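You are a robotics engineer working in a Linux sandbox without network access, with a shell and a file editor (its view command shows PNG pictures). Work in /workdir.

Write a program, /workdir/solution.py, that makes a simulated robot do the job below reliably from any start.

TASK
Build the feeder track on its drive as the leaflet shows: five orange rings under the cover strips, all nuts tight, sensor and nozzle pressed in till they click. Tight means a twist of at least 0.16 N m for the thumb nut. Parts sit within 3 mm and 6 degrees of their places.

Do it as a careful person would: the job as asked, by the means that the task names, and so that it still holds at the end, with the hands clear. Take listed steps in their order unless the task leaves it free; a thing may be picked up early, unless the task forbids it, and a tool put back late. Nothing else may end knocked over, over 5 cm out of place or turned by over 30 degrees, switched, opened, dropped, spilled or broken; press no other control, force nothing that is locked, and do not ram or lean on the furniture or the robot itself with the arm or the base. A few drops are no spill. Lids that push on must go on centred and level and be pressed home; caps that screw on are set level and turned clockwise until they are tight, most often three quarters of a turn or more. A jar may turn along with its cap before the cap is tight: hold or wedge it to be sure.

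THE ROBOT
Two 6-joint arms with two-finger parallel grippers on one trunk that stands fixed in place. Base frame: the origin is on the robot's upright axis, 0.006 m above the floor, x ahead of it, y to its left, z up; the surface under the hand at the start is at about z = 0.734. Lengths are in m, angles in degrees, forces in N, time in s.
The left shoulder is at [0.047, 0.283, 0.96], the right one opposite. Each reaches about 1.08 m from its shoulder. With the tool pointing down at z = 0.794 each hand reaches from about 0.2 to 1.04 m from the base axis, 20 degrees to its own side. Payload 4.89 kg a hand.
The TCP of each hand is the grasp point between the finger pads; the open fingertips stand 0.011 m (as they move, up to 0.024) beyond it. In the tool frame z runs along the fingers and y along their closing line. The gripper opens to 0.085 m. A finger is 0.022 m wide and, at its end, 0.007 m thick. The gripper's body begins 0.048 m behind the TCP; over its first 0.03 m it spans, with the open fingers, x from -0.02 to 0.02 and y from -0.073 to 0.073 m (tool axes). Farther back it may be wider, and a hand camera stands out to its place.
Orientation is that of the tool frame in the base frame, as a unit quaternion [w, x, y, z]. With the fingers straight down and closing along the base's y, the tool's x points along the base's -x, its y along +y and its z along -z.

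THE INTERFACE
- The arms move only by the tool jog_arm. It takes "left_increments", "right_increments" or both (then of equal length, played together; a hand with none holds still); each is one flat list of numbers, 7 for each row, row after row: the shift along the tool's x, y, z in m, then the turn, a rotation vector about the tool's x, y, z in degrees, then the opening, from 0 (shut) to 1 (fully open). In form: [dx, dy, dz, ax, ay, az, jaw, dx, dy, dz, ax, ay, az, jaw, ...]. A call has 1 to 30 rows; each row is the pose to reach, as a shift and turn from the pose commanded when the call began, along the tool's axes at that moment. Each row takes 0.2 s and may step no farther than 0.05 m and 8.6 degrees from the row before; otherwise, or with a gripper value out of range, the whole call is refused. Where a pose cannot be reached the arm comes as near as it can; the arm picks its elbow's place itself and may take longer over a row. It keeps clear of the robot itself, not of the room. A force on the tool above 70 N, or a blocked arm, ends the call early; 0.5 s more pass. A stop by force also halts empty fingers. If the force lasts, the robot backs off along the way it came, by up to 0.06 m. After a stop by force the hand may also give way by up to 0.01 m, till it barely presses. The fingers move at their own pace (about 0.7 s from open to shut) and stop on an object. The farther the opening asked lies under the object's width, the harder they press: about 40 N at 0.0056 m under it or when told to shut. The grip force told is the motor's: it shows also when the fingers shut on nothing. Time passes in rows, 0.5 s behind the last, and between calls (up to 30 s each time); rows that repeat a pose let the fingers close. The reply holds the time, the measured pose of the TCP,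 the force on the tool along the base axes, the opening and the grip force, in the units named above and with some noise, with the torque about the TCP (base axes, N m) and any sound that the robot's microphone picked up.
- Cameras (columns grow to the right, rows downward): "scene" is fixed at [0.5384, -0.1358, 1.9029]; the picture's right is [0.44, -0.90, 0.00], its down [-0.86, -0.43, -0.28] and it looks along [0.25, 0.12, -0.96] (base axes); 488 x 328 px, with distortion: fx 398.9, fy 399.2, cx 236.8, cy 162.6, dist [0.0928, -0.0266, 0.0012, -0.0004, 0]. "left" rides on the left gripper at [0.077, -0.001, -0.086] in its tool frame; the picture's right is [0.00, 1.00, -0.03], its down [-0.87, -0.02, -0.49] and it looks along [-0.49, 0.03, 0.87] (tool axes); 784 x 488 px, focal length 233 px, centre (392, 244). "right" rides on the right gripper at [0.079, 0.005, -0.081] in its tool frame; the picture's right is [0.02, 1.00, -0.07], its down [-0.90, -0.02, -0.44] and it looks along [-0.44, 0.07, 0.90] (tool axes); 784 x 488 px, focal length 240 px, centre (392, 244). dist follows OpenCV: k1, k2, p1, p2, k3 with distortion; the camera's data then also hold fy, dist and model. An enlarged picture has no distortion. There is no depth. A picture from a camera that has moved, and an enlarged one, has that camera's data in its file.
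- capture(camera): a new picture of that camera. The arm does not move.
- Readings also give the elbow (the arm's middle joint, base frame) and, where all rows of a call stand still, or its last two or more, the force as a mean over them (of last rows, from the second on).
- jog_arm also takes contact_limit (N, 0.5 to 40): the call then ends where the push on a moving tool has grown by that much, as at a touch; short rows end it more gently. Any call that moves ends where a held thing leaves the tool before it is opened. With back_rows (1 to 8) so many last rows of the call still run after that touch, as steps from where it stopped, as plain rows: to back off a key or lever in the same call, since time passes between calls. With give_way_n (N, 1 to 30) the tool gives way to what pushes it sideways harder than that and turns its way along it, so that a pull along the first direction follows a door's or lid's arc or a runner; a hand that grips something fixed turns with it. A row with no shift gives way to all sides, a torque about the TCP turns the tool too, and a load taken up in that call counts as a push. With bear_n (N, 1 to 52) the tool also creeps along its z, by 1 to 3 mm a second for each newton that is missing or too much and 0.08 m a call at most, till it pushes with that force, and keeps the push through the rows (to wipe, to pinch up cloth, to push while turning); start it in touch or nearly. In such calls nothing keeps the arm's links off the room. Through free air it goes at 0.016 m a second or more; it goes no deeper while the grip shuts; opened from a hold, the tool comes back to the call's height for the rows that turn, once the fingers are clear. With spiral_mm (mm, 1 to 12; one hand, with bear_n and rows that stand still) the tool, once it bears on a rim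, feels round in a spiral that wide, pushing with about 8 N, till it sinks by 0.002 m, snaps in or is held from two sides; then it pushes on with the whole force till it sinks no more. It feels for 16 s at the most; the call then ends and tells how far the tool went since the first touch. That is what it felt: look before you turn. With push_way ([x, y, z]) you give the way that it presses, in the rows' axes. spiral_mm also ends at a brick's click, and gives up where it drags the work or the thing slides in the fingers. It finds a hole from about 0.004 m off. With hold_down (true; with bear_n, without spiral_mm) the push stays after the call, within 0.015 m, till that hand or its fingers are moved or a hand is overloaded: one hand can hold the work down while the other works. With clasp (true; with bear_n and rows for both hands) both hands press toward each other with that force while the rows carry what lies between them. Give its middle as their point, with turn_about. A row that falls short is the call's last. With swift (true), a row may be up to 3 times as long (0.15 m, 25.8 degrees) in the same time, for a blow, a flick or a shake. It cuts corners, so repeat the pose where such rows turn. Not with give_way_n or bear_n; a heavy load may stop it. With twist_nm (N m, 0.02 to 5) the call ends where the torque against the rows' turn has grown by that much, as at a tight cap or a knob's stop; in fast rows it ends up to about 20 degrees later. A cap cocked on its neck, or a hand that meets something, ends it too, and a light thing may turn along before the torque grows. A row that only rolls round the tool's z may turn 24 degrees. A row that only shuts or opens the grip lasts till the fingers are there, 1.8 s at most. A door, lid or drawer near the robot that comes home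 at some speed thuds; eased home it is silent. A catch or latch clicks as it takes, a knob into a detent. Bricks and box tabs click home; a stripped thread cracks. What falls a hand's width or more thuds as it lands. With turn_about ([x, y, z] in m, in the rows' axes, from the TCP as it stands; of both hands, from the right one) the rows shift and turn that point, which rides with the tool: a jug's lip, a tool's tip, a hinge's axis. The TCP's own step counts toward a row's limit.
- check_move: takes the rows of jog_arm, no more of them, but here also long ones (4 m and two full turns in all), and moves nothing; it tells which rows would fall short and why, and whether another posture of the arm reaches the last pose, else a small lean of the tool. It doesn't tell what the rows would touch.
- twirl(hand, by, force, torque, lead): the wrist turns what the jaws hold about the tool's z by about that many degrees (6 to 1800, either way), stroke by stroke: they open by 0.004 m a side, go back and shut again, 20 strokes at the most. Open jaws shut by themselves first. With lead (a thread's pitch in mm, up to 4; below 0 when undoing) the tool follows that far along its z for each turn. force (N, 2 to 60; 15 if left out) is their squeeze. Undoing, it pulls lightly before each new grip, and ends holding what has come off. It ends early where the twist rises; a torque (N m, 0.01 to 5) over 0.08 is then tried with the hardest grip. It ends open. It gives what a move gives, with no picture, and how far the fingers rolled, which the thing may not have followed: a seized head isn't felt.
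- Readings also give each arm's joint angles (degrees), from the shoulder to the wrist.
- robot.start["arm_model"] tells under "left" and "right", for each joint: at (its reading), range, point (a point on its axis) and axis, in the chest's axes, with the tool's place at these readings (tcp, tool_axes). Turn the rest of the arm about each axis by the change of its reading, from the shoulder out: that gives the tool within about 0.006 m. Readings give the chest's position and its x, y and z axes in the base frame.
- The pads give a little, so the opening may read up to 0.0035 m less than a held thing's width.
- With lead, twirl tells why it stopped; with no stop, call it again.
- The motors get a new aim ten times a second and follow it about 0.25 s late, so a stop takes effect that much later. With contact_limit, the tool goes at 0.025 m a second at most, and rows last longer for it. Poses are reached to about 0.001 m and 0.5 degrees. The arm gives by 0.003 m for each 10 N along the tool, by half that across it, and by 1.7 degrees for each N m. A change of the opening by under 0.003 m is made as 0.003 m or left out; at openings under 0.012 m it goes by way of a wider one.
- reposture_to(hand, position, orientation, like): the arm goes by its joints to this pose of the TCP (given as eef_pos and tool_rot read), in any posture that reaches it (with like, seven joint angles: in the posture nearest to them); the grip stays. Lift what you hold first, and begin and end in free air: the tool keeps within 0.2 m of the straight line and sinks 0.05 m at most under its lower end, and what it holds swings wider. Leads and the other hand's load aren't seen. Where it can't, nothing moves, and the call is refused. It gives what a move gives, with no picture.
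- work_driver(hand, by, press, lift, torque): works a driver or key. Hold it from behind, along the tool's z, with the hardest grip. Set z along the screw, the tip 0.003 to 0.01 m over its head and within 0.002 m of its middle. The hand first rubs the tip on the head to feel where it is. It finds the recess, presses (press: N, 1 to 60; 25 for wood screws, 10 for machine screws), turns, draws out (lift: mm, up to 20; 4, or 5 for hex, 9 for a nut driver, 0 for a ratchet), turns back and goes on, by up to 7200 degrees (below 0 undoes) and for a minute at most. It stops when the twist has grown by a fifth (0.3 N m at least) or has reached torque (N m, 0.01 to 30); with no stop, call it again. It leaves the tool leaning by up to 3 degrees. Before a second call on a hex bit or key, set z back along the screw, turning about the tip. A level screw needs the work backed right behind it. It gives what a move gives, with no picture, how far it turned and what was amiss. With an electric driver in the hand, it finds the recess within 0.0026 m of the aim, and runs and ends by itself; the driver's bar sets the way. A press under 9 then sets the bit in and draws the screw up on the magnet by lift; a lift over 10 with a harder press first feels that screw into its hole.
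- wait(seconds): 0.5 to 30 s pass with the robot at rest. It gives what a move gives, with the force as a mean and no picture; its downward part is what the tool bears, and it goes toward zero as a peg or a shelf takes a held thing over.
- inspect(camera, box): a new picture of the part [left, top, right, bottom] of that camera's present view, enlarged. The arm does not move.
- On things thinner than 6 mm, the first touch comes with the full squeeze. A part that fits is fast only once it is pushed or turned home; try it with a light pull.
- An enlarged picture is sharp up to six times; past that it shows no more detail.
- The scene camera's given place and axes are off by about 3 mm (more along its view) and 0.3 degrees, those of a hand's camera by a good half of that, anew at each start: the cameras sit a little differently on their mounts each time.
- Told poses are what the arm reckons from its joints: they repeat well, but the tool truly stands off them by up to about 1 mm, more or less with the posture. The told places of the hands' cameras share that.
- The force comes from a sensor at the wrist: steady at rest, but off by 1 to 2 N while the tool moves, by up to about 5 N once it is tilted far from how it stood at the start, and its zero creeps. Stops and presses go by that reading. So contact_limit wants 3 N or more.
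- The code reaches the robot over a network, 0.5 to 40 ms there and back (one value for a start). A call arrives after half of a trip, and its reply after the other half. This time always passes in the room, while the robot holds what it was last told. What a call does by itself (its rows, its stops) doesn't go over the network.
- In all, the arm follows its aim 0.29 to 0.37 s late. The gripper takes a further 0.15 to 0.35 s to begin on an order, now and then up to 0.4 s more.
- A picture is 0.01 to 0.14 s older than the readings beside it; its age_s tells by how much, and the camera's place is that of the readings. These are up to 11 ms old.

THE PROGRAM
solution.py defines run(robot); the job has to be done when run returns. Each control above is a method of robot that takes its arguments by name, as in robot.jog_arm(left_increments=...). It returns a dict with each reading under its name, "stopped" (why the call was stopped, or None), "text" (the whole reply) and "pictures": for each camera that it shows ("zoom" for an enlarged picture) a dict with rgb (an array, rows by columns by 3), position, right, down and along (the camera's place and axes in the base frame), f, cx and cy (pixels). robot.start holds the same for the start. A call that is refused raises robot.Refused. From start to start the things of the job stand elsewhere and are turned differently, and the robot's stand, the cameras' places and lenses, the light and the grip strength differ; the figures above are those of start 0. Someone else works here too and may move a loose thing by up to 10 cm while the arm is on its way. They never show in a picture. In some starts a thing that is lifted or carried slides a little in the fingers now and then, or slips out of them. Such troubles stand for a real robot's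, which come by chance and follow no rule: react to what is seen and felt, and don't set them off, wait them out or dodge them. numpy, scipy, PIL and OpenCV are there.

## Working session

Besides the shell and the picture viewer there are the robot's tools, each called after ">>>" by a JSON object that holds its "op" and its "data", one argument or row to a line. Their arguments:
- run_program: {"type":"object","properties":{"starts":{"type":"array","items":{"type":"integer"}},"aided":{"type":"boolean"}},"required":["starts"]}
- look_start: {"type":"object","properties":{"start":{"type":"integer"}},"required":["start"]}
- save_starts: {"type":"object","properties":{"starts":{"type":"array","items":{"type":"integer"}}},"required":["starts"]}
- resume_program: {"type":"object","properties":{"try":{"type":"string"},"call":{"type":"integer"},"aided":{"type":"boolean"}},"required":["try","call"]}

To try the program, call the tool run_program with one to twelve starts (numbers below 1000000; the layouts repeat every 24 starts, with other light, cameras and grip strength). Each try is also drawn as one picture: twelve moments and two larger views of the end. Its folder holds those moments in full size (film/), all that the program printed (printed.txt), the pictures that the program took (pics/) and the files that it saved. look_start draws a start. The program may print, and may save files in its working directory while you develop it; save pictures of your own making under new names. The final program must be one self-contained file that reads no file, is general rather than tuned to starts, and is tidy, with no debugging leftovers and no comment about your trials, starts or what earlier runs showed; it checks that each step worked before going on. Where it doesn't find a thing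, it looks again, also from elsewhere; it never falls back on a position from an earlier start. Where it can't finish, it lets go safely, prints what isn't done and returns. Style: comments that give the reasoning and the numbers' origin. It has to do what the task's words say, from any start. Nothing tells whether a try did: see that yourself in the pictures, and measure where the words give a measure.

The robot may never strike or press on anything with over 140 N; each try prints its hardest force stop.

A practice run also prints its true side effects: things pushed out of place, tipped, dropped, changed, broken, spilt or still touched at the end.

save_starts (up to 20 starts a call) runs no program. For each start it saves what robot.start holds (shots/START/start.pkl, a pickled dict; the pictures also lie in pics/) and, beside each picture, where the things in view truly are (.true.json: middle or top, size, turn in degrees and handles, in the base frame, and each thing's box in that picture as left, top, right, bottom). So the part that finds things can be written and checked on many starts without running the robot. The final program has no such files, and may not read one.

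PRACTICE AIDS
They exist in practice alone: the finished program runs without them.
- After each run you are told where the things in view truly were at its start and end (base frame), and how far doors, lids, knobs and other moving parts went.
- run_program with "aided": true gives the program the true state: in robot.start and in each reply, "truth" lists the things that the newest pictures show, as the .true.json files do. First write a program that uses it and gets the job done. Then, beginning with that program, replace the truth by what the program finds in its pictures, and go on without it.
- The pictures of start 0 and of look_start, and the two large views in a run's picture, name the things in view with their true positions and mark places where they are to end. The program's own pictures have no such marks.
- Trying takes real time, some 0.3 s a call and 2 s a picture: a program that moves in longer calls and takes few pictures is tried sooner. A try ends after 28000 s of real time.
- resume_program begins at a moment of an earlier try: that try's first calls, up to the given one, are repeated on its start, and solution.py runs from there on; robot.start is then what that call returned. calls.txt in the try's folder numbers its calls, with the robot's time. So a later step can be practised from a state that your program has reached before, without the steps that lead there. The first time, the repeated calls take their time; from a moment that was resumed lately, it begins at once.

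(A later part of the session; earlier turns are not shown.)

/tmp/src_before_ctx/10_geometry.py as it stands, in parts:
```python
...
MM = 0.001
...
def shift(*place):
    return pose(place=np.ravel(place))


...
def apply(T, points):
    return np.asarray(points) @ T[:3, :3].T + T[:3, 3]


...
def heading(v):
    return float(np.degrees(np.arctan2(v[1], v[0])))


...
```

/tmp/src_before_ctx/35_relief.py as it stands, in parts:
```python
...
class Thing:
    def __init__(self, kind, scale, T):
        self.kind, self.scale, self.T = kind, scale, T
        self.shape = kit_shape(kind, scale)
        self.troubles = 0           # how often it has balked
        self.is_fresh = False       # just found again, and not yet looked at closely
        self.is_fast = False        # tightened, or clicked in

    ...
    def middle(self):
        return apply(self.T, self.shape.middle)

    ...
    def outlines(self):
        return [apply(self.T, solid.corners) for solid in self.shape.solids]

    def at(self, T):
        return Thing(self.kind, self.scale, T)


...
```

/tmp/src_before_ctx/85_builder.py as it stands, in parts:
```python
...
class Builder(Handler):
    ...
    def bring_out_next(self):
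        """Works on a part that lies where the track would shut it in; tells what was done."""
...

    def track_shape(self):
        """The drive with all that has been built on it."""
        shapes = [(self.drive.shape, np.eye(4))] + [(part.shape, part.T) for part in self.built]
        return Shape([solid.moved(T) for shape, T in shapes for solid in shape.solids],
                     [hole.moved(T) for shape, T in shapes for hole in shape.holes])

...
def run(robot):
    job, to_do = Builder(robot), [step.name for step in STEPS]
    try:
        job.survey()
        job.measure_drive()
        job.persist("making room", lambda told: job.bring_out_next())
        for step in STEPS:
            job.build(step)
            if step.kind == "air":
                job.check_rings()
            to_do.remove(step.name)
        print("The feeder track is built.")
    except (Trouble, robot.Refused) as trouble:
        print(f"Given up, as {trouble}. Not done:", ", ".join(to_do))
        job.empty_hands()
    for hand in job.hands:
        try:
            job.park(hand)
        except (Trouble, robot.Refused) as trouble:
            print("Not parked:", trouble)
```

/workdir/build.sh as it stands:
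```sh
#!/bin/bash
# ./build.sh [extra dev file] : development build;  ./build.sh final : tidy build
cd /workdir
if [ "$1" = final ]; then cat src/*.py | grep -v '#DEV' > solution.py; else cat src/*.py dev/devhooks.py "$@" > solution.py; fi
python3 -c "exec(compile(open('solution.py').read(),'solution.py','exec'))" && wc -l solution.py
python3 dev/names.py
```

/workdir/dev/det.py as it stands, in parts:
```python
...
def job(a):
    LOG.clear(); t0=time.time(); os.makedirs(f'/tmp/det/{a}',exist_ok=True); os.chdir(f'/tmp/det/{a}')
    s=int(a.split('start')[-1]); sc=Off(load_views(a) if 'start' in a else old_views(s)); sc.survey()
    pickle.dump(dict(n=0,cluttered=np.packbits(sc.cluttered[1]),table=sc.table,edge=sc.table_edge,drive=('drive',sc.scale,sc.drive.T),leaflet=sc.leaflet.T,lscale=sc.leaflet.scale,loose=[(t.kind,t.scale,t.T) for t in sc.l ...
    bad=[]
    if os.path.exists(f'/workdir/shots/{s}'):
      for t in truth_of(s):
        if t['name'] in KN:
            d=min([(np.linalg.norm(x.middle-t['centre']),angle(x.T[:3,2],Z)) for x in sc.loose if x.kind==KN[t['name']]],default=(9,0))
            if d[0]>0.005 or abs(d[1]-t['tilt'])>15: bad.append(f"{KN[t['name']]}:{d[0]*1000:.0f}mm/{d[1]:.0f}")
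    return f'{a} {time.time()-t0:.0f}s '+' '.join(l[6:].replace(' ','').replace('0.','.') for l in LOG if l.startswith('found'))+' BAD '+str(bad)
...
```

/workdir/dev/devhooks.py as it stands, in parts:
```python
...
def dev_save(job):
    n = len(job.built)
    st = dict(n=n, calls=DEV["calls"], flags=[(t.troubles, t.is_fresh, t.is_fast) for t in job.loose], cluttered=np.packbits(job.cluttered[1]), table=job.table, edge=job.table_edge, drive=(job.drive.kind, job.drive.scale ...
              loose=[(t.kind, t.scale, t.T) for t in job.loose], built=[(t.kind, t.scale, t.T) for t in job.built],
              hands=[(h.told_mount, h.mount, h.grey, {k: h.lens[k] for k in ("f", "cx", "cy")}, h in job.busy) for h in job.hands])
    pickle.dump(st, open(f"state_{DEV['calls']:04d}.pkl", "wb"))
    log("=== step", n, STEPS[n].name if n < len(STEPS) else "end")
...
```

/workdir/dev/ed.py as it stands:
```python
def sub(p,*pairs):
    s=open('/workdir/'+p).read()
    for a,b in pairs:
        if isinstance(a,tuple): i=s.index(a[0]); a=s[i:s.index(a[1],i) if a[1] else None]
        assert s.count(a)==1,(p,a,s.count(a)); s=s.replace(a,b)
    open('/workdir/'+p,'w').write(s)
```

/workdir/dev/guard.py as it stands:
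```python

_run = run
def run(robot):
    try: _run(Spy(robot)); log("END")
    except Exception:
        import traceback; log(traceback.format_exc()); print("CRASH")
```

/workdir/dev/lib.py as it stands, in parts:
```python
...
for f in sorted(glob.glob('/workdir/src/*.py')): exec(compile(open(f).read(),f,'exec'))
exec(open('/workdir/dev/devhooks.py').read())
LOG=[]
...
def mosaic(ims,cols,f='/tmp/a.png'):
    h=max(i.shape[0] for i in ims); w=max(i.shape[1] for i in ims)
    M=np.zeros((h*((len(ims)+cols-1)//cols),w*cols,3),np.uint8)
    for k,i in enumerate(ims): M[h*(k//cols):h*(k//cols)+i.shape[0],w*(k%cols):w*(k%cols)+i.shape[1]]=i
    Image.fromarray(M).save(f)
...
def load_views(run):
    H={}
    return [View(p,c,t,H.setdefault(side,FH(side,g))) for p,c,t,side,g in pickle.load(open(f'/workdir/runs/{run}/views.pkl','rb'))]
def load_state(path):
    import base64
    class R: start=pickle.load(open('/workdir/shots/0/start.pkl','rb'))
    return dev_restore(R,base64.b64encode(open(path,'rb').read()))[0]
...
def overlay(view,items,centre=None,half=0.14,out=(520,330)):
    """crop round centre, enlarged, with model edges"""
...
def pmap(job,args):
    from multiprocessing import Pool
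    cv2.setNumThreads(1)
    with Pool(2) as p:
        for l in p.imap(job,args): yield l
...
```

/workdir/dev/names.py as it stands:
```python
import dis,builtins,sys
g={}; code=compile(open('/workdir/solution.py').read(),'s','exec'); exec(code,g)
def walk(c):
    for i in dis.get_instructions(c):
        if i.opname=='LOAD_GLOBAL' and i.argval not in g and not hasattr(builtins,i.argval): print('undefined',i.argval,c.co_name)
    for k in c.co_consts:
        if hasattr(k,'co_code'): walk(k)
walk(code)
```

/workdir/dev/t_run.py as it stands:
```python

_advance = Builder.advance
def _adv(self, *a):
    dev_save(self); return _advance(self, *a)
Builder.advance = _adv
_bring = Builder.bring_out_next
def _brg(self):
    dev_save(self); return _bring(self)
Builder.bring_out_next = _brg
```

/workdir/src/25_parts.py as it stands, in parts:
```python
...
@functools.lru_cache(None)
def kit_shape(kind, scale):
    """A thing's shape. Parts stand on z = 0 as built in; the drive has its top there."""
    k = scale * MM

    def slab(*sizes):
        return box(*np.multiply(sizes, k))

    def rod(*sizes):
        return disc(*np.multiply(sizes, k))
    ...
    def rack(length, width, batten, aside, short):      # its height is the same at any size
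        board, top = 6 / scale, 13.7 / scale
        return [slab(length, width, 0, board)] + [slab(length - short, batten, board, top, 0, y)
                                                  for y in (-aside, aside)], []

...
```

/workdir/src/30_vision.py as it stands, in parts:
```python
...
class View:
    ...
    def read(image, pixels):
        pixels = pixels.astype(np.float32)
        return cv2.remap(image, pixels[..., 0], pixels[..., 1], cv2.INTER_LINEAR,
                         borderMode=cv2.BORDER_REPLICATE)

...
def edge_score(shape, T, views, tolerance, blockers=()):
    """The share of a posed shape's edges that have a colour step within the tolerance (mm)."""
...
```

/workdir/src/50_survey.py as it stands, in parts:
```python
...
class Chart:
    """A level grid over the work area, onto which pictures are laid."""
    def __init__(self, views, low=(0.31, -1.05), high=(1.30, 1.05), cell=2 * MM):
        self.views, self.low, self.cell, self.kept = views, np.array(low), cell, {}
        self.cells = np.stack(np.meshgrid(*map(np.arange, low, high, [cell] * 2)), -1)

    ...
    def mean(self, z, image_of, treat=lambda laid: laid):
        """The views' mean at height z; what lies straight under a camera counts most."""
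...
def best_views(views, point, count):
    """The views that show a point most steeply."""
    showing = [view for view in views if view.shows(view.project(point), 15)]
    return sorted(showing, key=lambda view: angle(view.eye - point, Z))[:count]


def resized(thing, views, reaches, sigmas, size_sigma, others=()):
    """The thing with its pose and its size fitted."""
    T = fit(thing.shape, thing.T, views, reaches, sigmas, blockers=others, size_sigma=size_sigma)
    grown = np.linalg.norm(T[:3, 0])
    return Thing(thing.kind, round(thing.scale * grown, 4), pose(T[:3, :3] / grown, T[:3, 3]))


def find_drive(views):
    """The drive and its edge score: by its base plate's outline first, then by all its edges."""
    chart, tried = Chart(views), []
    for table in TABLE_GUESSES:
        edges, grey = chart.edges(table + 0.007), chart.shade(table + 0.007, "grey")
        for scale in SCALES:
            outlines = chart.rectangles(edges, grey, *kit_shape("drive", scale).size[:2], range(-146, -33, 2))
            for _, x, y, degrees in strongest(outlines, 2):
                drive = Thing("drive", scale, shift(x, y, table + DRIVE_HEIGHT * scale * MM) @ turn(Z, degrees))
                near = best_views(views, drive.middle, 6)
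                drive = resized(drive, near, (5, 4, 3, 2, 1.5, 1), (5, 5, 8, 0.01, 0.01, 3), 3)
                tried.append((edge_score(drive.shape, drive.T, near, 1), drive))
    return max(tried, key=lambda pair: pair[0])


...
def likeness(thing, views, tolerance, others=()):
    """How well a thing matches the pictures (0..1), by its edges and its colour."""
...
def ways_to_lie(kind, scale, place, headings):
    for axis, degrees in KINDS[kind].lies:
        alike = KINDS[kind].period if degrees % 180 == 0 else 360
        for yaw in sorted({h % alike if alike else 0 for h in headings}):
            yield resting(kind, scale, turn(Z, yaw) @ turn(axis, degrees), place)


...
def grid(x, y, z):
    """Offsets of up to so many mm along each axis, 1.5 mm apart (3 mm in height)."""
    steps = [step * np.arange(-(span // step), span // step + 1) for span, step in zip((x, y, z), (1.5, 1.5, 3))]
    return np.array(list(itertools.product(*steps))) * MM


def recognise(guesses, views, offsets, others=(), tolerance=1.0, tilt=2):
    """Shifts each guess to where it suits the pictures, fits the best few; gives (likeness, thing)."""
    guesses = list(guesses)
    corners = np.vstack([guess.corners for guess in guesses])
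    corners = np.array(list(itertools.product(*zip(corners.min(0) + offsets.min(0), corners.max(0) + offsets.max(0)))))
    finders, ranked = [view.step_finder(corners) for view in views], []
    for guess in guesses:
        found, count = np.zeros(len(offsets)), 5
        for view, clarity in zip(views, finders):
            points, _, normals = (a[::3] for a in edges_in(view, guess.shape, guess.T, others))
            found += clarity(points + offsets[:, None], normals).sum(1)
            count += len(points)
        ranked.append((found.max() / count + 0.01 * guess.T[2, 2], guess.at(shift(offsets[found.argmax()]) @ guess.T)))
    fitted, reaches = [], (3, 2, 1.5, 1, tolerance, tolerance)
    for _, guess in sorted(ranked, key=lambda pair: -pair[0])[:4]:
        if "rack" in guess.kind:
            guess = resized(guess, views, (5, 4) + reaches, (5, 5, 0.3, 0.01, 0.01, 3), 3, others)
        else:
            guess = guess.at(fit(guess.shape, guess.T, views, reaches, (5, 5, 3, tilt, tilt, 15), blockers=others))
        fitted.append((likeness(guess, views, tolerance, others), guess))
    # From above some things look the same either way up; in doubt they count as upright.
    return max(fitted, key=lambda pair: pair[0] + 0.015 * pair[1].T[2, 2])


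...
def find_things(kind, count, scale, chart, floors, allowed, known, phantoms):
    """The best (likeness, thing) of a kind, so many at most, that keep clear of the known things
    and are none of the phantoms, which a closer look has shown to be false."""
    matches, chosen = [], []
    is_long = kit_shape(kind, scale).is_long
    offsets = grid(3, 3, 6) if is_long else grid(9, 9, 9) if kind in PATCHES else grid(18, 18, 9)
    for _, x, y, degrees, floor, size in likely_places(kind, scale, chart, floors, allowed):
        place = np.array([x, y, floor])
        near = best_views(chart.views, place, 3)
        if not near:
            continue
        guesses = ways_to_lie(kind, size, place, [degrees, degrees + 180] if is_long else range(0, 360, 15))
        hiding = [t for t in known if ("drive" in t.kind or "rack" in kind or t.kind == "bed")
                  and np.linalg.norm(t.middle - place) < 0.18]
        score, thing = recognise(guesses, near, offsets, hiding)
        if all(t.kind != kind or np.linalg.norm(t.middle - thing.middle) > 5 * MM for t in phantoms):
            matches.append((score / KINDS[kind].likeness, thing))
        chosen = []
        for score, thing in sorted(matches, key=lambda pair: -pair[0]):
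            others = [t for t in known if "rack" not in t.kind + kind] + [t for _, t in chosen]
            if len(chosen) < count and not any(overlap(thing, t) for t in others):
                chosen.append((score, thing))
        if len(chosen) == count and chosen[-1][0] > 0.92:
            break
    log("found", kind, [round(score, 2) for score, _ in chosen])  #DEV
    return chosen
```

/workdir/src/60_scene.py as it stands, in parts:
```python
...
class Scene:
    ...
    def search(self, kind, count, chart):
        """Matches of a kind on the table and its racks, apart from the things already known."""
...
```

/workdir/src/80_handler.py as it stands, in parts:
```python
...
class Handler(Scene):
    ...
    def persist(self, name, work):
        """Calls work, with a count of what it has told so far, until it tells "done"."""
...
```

```bash
cd /workdir && cat > /tmp/r22.py <<'E'
exec(open('/workdir/dev/lib.py').read())
V=load_views('037_start22'); sc=load_state('/workdir/data/state_037_start22.pkl')
sc.loose=[t for t in sc.loose if t.kind in('bed','rail','strip','holder')]
_r=recognise
def recognise(*a,**k):
    s,t=_r(*a,**k); print(round(s,2),t.scale,np.round(t.middle,3),round(heading(t.T[:3,0]))); return s,t
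_l=likely_places
def likely_places(*a):
    p=_l(*a); [print(np.round(q,3)) for q in p]; return p
ch=Chart(V); sc.search('big rack',1,ch)
p=np.array([0.82,0.22,sc.table]); near=best_views(V,p,3)
s,t=recognise(ways_to_lie('big rack',0.93,p,[0,180]),near,grid(9,9,0),sc.loose)
mosaic([overlay(v,[(t.shape,t.T)],p,0.22,(640,500)) for v in near[:2]],2)
E
python3 /tmp/r22.py
```

```text
[0.011 0.828 0.2   0.    0.73  0.965]
[ 0.007  0.801  0.146 92.     0.73   1.07 ]
[0.005 0.812 0.202 2.    0.73  1.035]
[0.005 0.84  0.203 2.    0.73  1.035]
[ 0.003  0.797  0.252 92.     0.73   1.07 ]
[0.003 0.762 0.202 0.    0.73  1.   ]
[ 0.003  0.796  0.316 90.     0.73   1.07 ]
[ 0.002  0.784  0.169 92.     0.73   0.895]
0.43 0.9564 [0.827 0.203 0.731] 1
0.25 1.0763 [0.804 0.145 0.74 ] 92
0.69 1.0188 [0.814 0.203 0.731] 2
0.69 1.019 [0.838 0.204 0.731] 2
0.17 1.0838 [0.799 0.255 0.737] 92
0.63 1.0002 [0.761 0.199 0.737] 2
0.17 1.0675 [0.799 0.316 0.734] 90
0.19 0.8965 [0.784 0.171 0.734] 92
0.38 0.914 [0.826 0.21  0.737] 1
```

View /tmp/a.png

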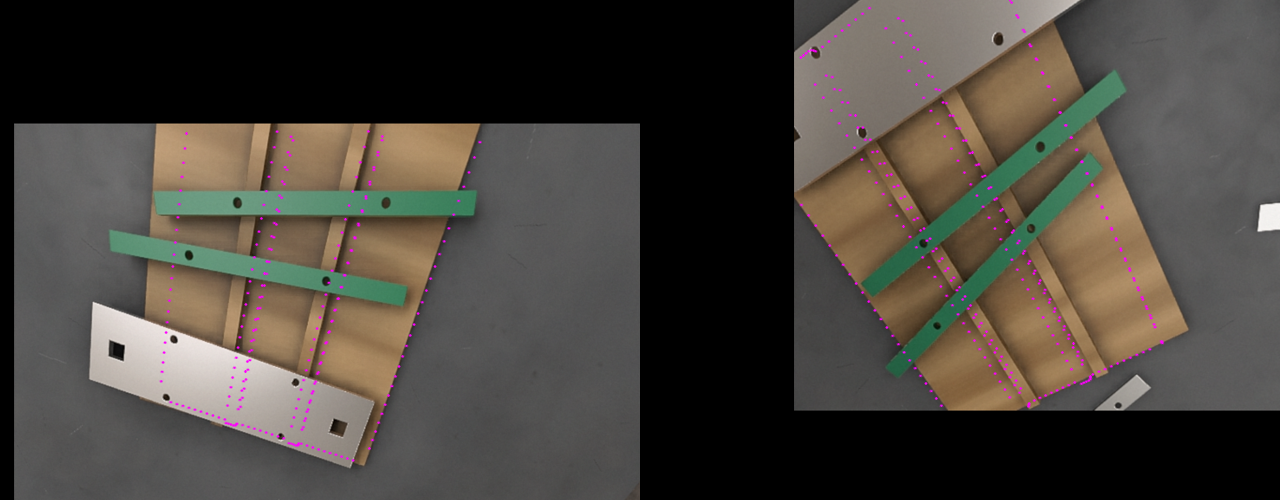

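```bash
cd /workdir && cat > /tmp/e.py <<'E'
exec(open('/workdir/dev/ed.py').read())
sub('src/25_parts.py',
('def kit_shape(kind, scale):','def kit_shape(kind, scale, stretch=1):'),
('''        board, top = 6 / scale, 13.7 / scale
''','''        length, board, top = length * stretch, 6 / scale, 13.7 / scale
'''))
sub('src/35_relief.py',
('''    def __init__(self, kind, scale, T):
        self.kind, self.scale, self.T = kind, scale, T
        self.shape = kit_shape(kind, scale)
''','''    def __init__(self, kind, scale, T, stretch=1):
        self.kind, self.scale, self.T, self.stretch = kind, scale, T, stretch
        self.shape = kit_shape(kind, scale, stretch)
'''),
('Thing(self.kind, self.scale, T)','Thing(self.kind, self.scale, T, self.stretch)'))
sub('src/50_survey.py',
('''def find_drive(views):''','''def trimmed(rack, views, others):
    """The rack with each end moved to where it shows: its length varies apart from its width."""
    for end in (-1, 1):
        racks = [Thing(rack.kind, rack.scale, rack.T @ shift(end * more / 2 * X),
                       rack.stretch * (1 + more / rack.shape.size[0])) for more in grid(30, 0, 0)[:, 0]]
        rack = max(racks, key=lambda rack: edge_score(rack.shape, rack.T, views, 1, others))
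    return rack


def find_drive(views):'''),
('''            guess = resized(guess, views, (5, 4) + reaches, (5, 5, 0.3, 0.01, 0.01, 3), 3, others)
''','''            guess = resized(guess, views, (5, 4) + reaches, (5, 5, 0.3, 0.01, 0.01, 3), 3, others)
            guess = trimmed(guess, views, others)
'''))
sub('dev/devhooks.py',('loose=[(t.kind, t.scale, t.T) for','loose=[(t.kind, t.scale, t.T, t.stretch) for'))
sub('dev/det.py',('loose=[(t.kind,t.scale,t.T) for','loose=[(t.kind,t.scale,t.T,t.stretch) for'))
E
python3 /tmp/e.py; cat > /tmp/rk.py <<'E'
exec(open('/workdir/dev/lib.py').read())
def job(run):
    t0=time.time(); V=load_views(run); sc=load_state(sorted(glob.glob(f'/workdir/runs/{run}/state_*.pkl'))[0])
    sc.loose=[t for t in sc.loose if t.kind in('bed','rail','strip','holder')]
    ch=Chart(V); ims=[]; txt=run
    for kind in ('big rack','ring rack'):
        (s,t),=sc.search(kind,1,ch); txt+=f' | {s:.2f} {t.scale} {t.stretch:.2f}'
        c=Chart(V,t.middle[:2]-.19,t.middle[:2]+.19,1.5*MM)
        im=np.stack([c.mean(sc.table+0.006,lambda v:np.ascontiguousarray(v.rgb[...,k])).real for k in range(3)],-1).astype(np.uint8)
        cv2.polylines(im,[cv2.convexHull(np.int32((t.outlines[0][:,:2]-c.low)/c.cell+.5))],True,(255,0,255),1); ims.append(im[:253,:253])
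    return txt+f' {time.time()-t0:.0f}s',ims
runs=['037_start22','037_start38','036_start12','037_start20','037_start21','026_start35','026_start58','026_start54','037_start40','036_start17','023_start49','021_start8']
I=[]
for l,ims in pmap(job,runs): print(l,flush=True); I+=ims
mosaic(I,6)
E
python3 /tmp/rk.py
```

```text
037_start22 | 1.03 1.0187 0.90 | 1.08 0.9656 1.00 16s
037_start38 | 1.14 0.9614 0.92 | 1.05 0.9872 0.88 24s
036_start12 | 1.15 0.995 0.94 | 1.07 1.033 1.00 25s
037_start20 | 1.10 1.029 0.90 | 1.03 0.9613 1.01 17s
037_start21 | 1.14 1.0256 0.96 | 0.91 1.076 1.00 19s
026_start35 | 1.04 1.0069 0.98 | 0.94 1.0698 1.00 16s
026_start58 | 0.98 1.0525 0.98 | 1.07 0.9893 0.99 21s
026_start54 | 1.10 0.9856 0.96 | 1.08 1.0461 1.01 18s
037_start40 | 1.04 1.1101 0.90 | 1.09 0.9585 1.00 17s
036_start17 | 1.10 1.0006 0.95 | 1.04 1.0058 1.04 15s
023_start49 | 1.12 1.0629 0.93 | 1.01 0.9562 1.00 16s
021_start8 | 1.09 1.0442 0.91 | 1.06 0.9714 1.00 14s
```

View /tmp/a.png

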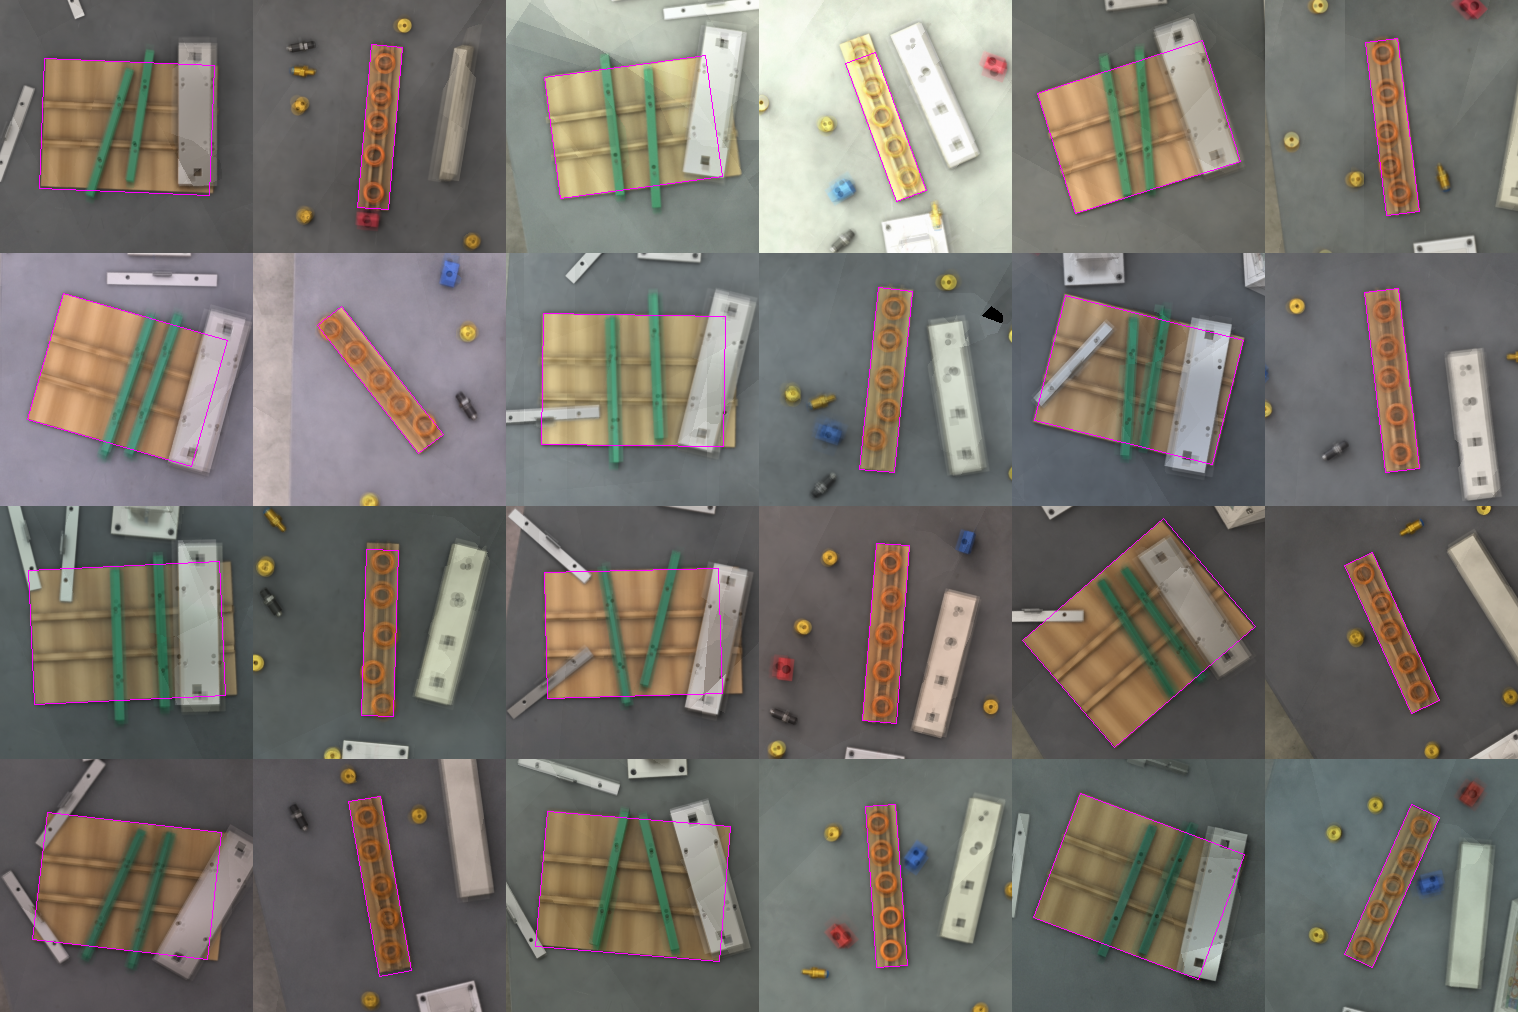

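```bash
cd /workdir && cat > /tmp/e.py <<'E'
exec(open('/workdir/dev/ed.py').read())
sub('src/50_survey.py',
(('def trimmed(','def find_drive'),'''def trimmed(rack, views):
    """The rack with each end moved to where it clearly shows: its length varies apart from its width."""
    def moved(end, by):
        return Thing(rack.kind, rack.scale, rack.T @ shift(end * by / 2), rack.stretch * (1 + by / rack.shape.size[0]))

    def merit(end, by):
        other = moved(end, by)
        return edge_score(other.shape, other.T, near, 1) - 0.7 * abs(by)

    for end in (-X, X):
        near = best_views(views, apply(rack.T, end * rack.shape.high), 3)
        rack = moved(end, max(grid(30, 0, 0)[:, 0], key=lambda by: merit(end, by)))
    return rack


'''),
('''            guess = trimmed(guess, views, others)
''',''),
('''    return chosen''','''    return [(score, trimmed(thing, chart.views) if "rack" in kind else thing) for score, thing in chosen]'''))
E
python3 /tmp/e.py; python3 /tmp/rk.py
```

```text
037_start22 | 0.87 0.996 0.90 | 1.08 0.9656 1.00 14s
037_start38 | 1.07 0.9614 1.02 | 1.03 0.9872 1.00 22s
036_start12 | 0.92 0.9959 0.94 | 1.07 1.033 1.00 25s
037_start20 | 1.06 1.029 0.99 | 1.02 0.9613 1.00 17s
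037_start21 | 1.10 1.0256 1.02 | 0.91 1.076 1.01 16s
026_start35 | 0.91 1.0069 0.99 | 0.94 1.0698 1.00 16s
026_start58 | 0.92 1.0525 1.03 | 1.05 0.9893 1.02 16s
026_start54 | 1.09 0.9856 1.07 | 1.08 1.0461 1.00 14s
037_start40 | 0.98 1.1101 0.90 | 1.09 0.9585 1.00 15s
036_start17 | 1.09 1.0006 1.01 | 1.00 1.0058 1.02 13s
023_start49 | 0.99 1.0629 0.94 | 1.01 0.9562 1.00 14s
021_start8 | 0.95 1.0442 0.94 | 1.06 0.9714 0.99 12s
```

View /tmp/a.png

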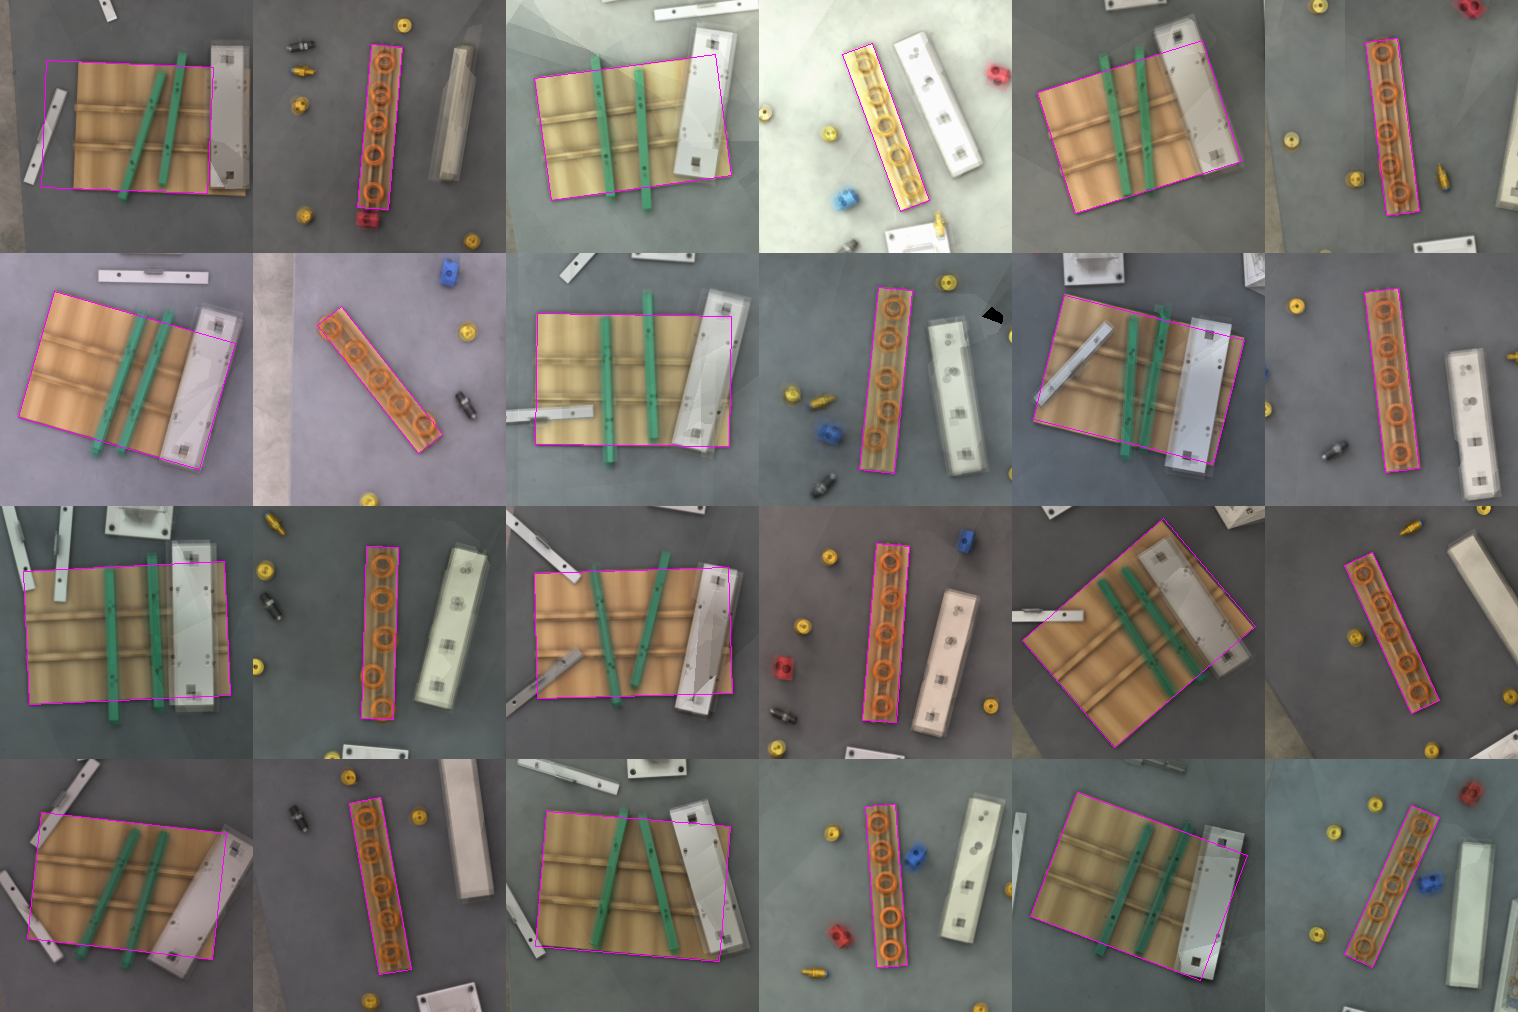

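```bash
cd /workdir && cat > /tmp/e.py <<'E'
exec(open('/workdir/dev/ed.py').read())
sub('src/50_survey.py',
('''    return [(score, trimmed(thing, chart.views) if "rack" in kind else thing) for score, thing in chosen]''','    return chosen'),
('''        score, thing = recognise(guesses, near, offsets, hiding)
''','''        score, thing = recognise(guesses, near, offsets, hiding)
        if "rack" in kind:
            thing = trimmed(thing, chart.views)
            score = likeness(thing, near, 1, hiding)
'''))
E
python3 /tmp/e.py; python3 /tmp/rk.py; python3 -c "
from PIL import Image; i=Image.open('/tmp/a.png'); i.resize((900,600)).save('/tmp/a.png')"; ./build.sh dev/t_run.py dev/guard.py
```

```text
037_start22 | 1.03 1.0187 0.89 | 1.08 0.9656 1.00 12s
037_start38 | 1.12 0.9614 1.02 | 1.03 0.9872 1.00 20s
036_start12 | 1.15 0.995 0.94 | 1.07 1.033 1.00 22s
037_start20 | 1.08 1.029 0.99 | 1.02 0.9613 1.00 13s
037_start21 | 1.13 1.0256 1.02 | 0.90 1.076 1.01 17s
026_start35 | 0.95 1.0069 0.99 | 0.94 1.0698 1.00 15s
026_start58 | 0.91 1.0525 1.03 | 1.05 0.9893 1.02 22s
026_start54 | 1.07 0.9856 1.07 | 1.08 1.0461 1.00 17s
037_start40 | 1.04 1.1101 0.90 | 1.09 0.9585 1.00 15s
036_start17 | 1.09 1.0006 1.01 | 1.03 1.0058 1.02 14s
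023_start49 | 1.12 1.0629 0.94 | 1.01 0.9562 1.00 14s
021_start8 | 1.06 1.0442 0.94 | 1.05 0.9714 0.99 13s
2461 solution.py
```

View /tmp/a.png

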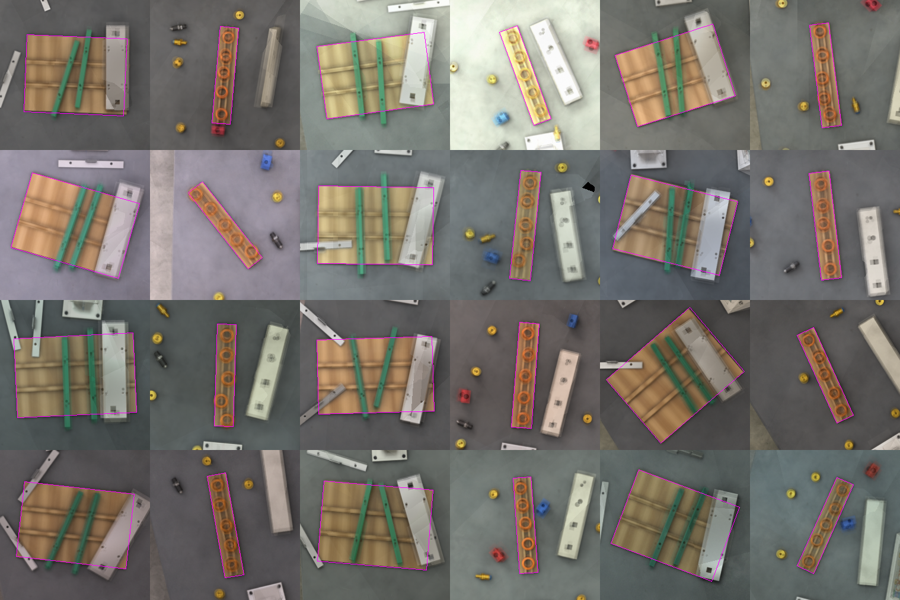

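```bash
cd /workdir && cat > /tmp/e.py <<'E'
exec(open('/workdir/dev/ed.py').read())
sub('src/85_builder.py',
('''    def track_shape(self):''','''    def make_room(self):
        """What does not come out in a few tries is left for its own step."""
        self.persist("making room", lambda told: self.bring_out_next() if max(told.values(), default=0) < 6 else "done")

    def track_shape(self):'''),
('''        job.persist("making room", lambda told: job.bring_out_next())''','''        job.make_room()'''))
E
python3 /tmp/e.py; cat dev/mk.sh dev/t_res.py; dev/mk.sh runs/037_start22/state_0381.pkl 11
```

```text
#!/bin/bash
# dev/mk.sh state.pkl [last step] [extra file] : development build with an embedded state
cd /workdir
echo "BLOB = '$(base64 -w0 $1)'; LAST = ${2:-99}" > /tmp/blob.py
./build.sh /tmp/blob.py dev/t_run.py dev/t_res.py $3 dev/guard.py

def _init(self, robot):
    job, DEV["first"] = dev_restore(robot, BLOB); self.__dict__ = job.__dict__
Builder.__init__ = _init
Builder.survey = Builder.measure_drive = lambda self: None
_build, _check = Builder.build, Builder.check_rings
def _bld(self, step):
    n = STEPS.index(step)
    if n > LAST: raise Trouble("practice ends here")
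    if n >= DEV["first"]: DEV["first"] = 0; _build(self, step)
Builder.build = _bld
Builder.check_rings = lambda self: DEV["first"] or _check(self)
Builder.bring_out_next = lambda self: "done" if DEV["first"] else _brg(self)
2479 solution.py
```

>>> {"op": "resume_program", "data": {
  "try": "037_start22",
  "call": 381
}}

```text
start 22: the program ran to its end; ended at 777 s after 47 calls; force stops 0; side effects: none; picture: runs/038_start22/film.png
truly, at the start (base frame, m): track bed middle [0.925, 0.183, 0.749], turned 90.0 degrees; guide rail middle [0.842, 0.186, 0.749], turned 99.0 degrees; cover strip middle [0.651, 0.212, 0.739], turned -70.0 degrees; guide rail middle [0.799, 0.21, 0.749], turned -73.0 degrees; cover strip middle [0.725, -0.031, 0.739], turned -111.0 degrees; stop block middle [0.785, -0.266, 0.745], turned 96.0 degrees; air block middle [0.932, -0.183, 0.745], turned 167.0 degrees; trial ring middle [0.793, -0.306, 0.749], turned 87.0 degrees; trial ring middle [0.794, -0.361, 0.749], turned 75.0 degrees; trial ring middle [0.798, -0.409, 0.749], turned -102.0 degrees; trial ring middle [0.803, -0.452, 0.749], turned 75.0 degrees; trial ring middle [0.808, -0.504, 0.749], turned 91.0 degrees; queue sensor middle [0.682, -0.527, 0.738], turned -100.0 degrees; blast nozzle middle [0.686, -0.49, 0.738], turned -85.0 degrees; thumb nut middle [0.69, -0.272, 0.739], turned -2.0 degrees; thumb nut middle [0.681, -0.438, 0.739], turned 165.0 degrees
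truly, at the end (base frame, m): track bed middle [0.829, -0.108, 0.807], turned 86.0 degrees; guide rail middle [0.851, -0.109, 0.815], turned 86.0 degrees; cover strip middle [0.81, -0.106, 0.827], turned -94.0 degrees; guide rail middle [0.808, -0.106, 0.815], turned 86.0 degrees; cover strip middle [0.849, -0.109, 0.827], turned 86.0 degrees; stop block middle [0.823, -0.195, 0.817], turned -94.0 degrees; air block middle [0.835, -0.021, 0.817], turned -93.0 degrees; trial ring middle [0.825, -0.17, 0.814], turned 87.0 degrees; trial ring middle [0.827, -0.138, 0.814], turned 72.0 degrees; trial ring middle [0.829, -0.107, 0.814], turned -105.0 degrees; trial ring middle [0.832, -0.076, 0.814], turned 73.0 degrees; trial ring middle [0.834, -0.046, 0.814], turned 86.0 degrees; queue sensor middle [0.682, -0.527, 0.738], turned -100.0 degrees; blast nozzle middle [0.686, -0.49, 0.738], turned -85.0 degrees; thumb nut middle [0.69, -0.272, 0.739], turned -2.0 degrees; thumb nut middle [0.681, -0.438, 0.739], turned 165.0 degrees
cover strip 2: no hand can get at the part
Given up, as practice ends here. Not done: thumb nut 1, thumb nut 2, thumb nut 3, thumb nut 4, nozzle, sensor
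```

```bash
cd /workdir && ./build.sh dev/t_run.py dev/guard.py; df -h /workdir | tail -1
```

```text
2465 solution.py
/dev/vda        252G  9.8G   72G  13% /
```

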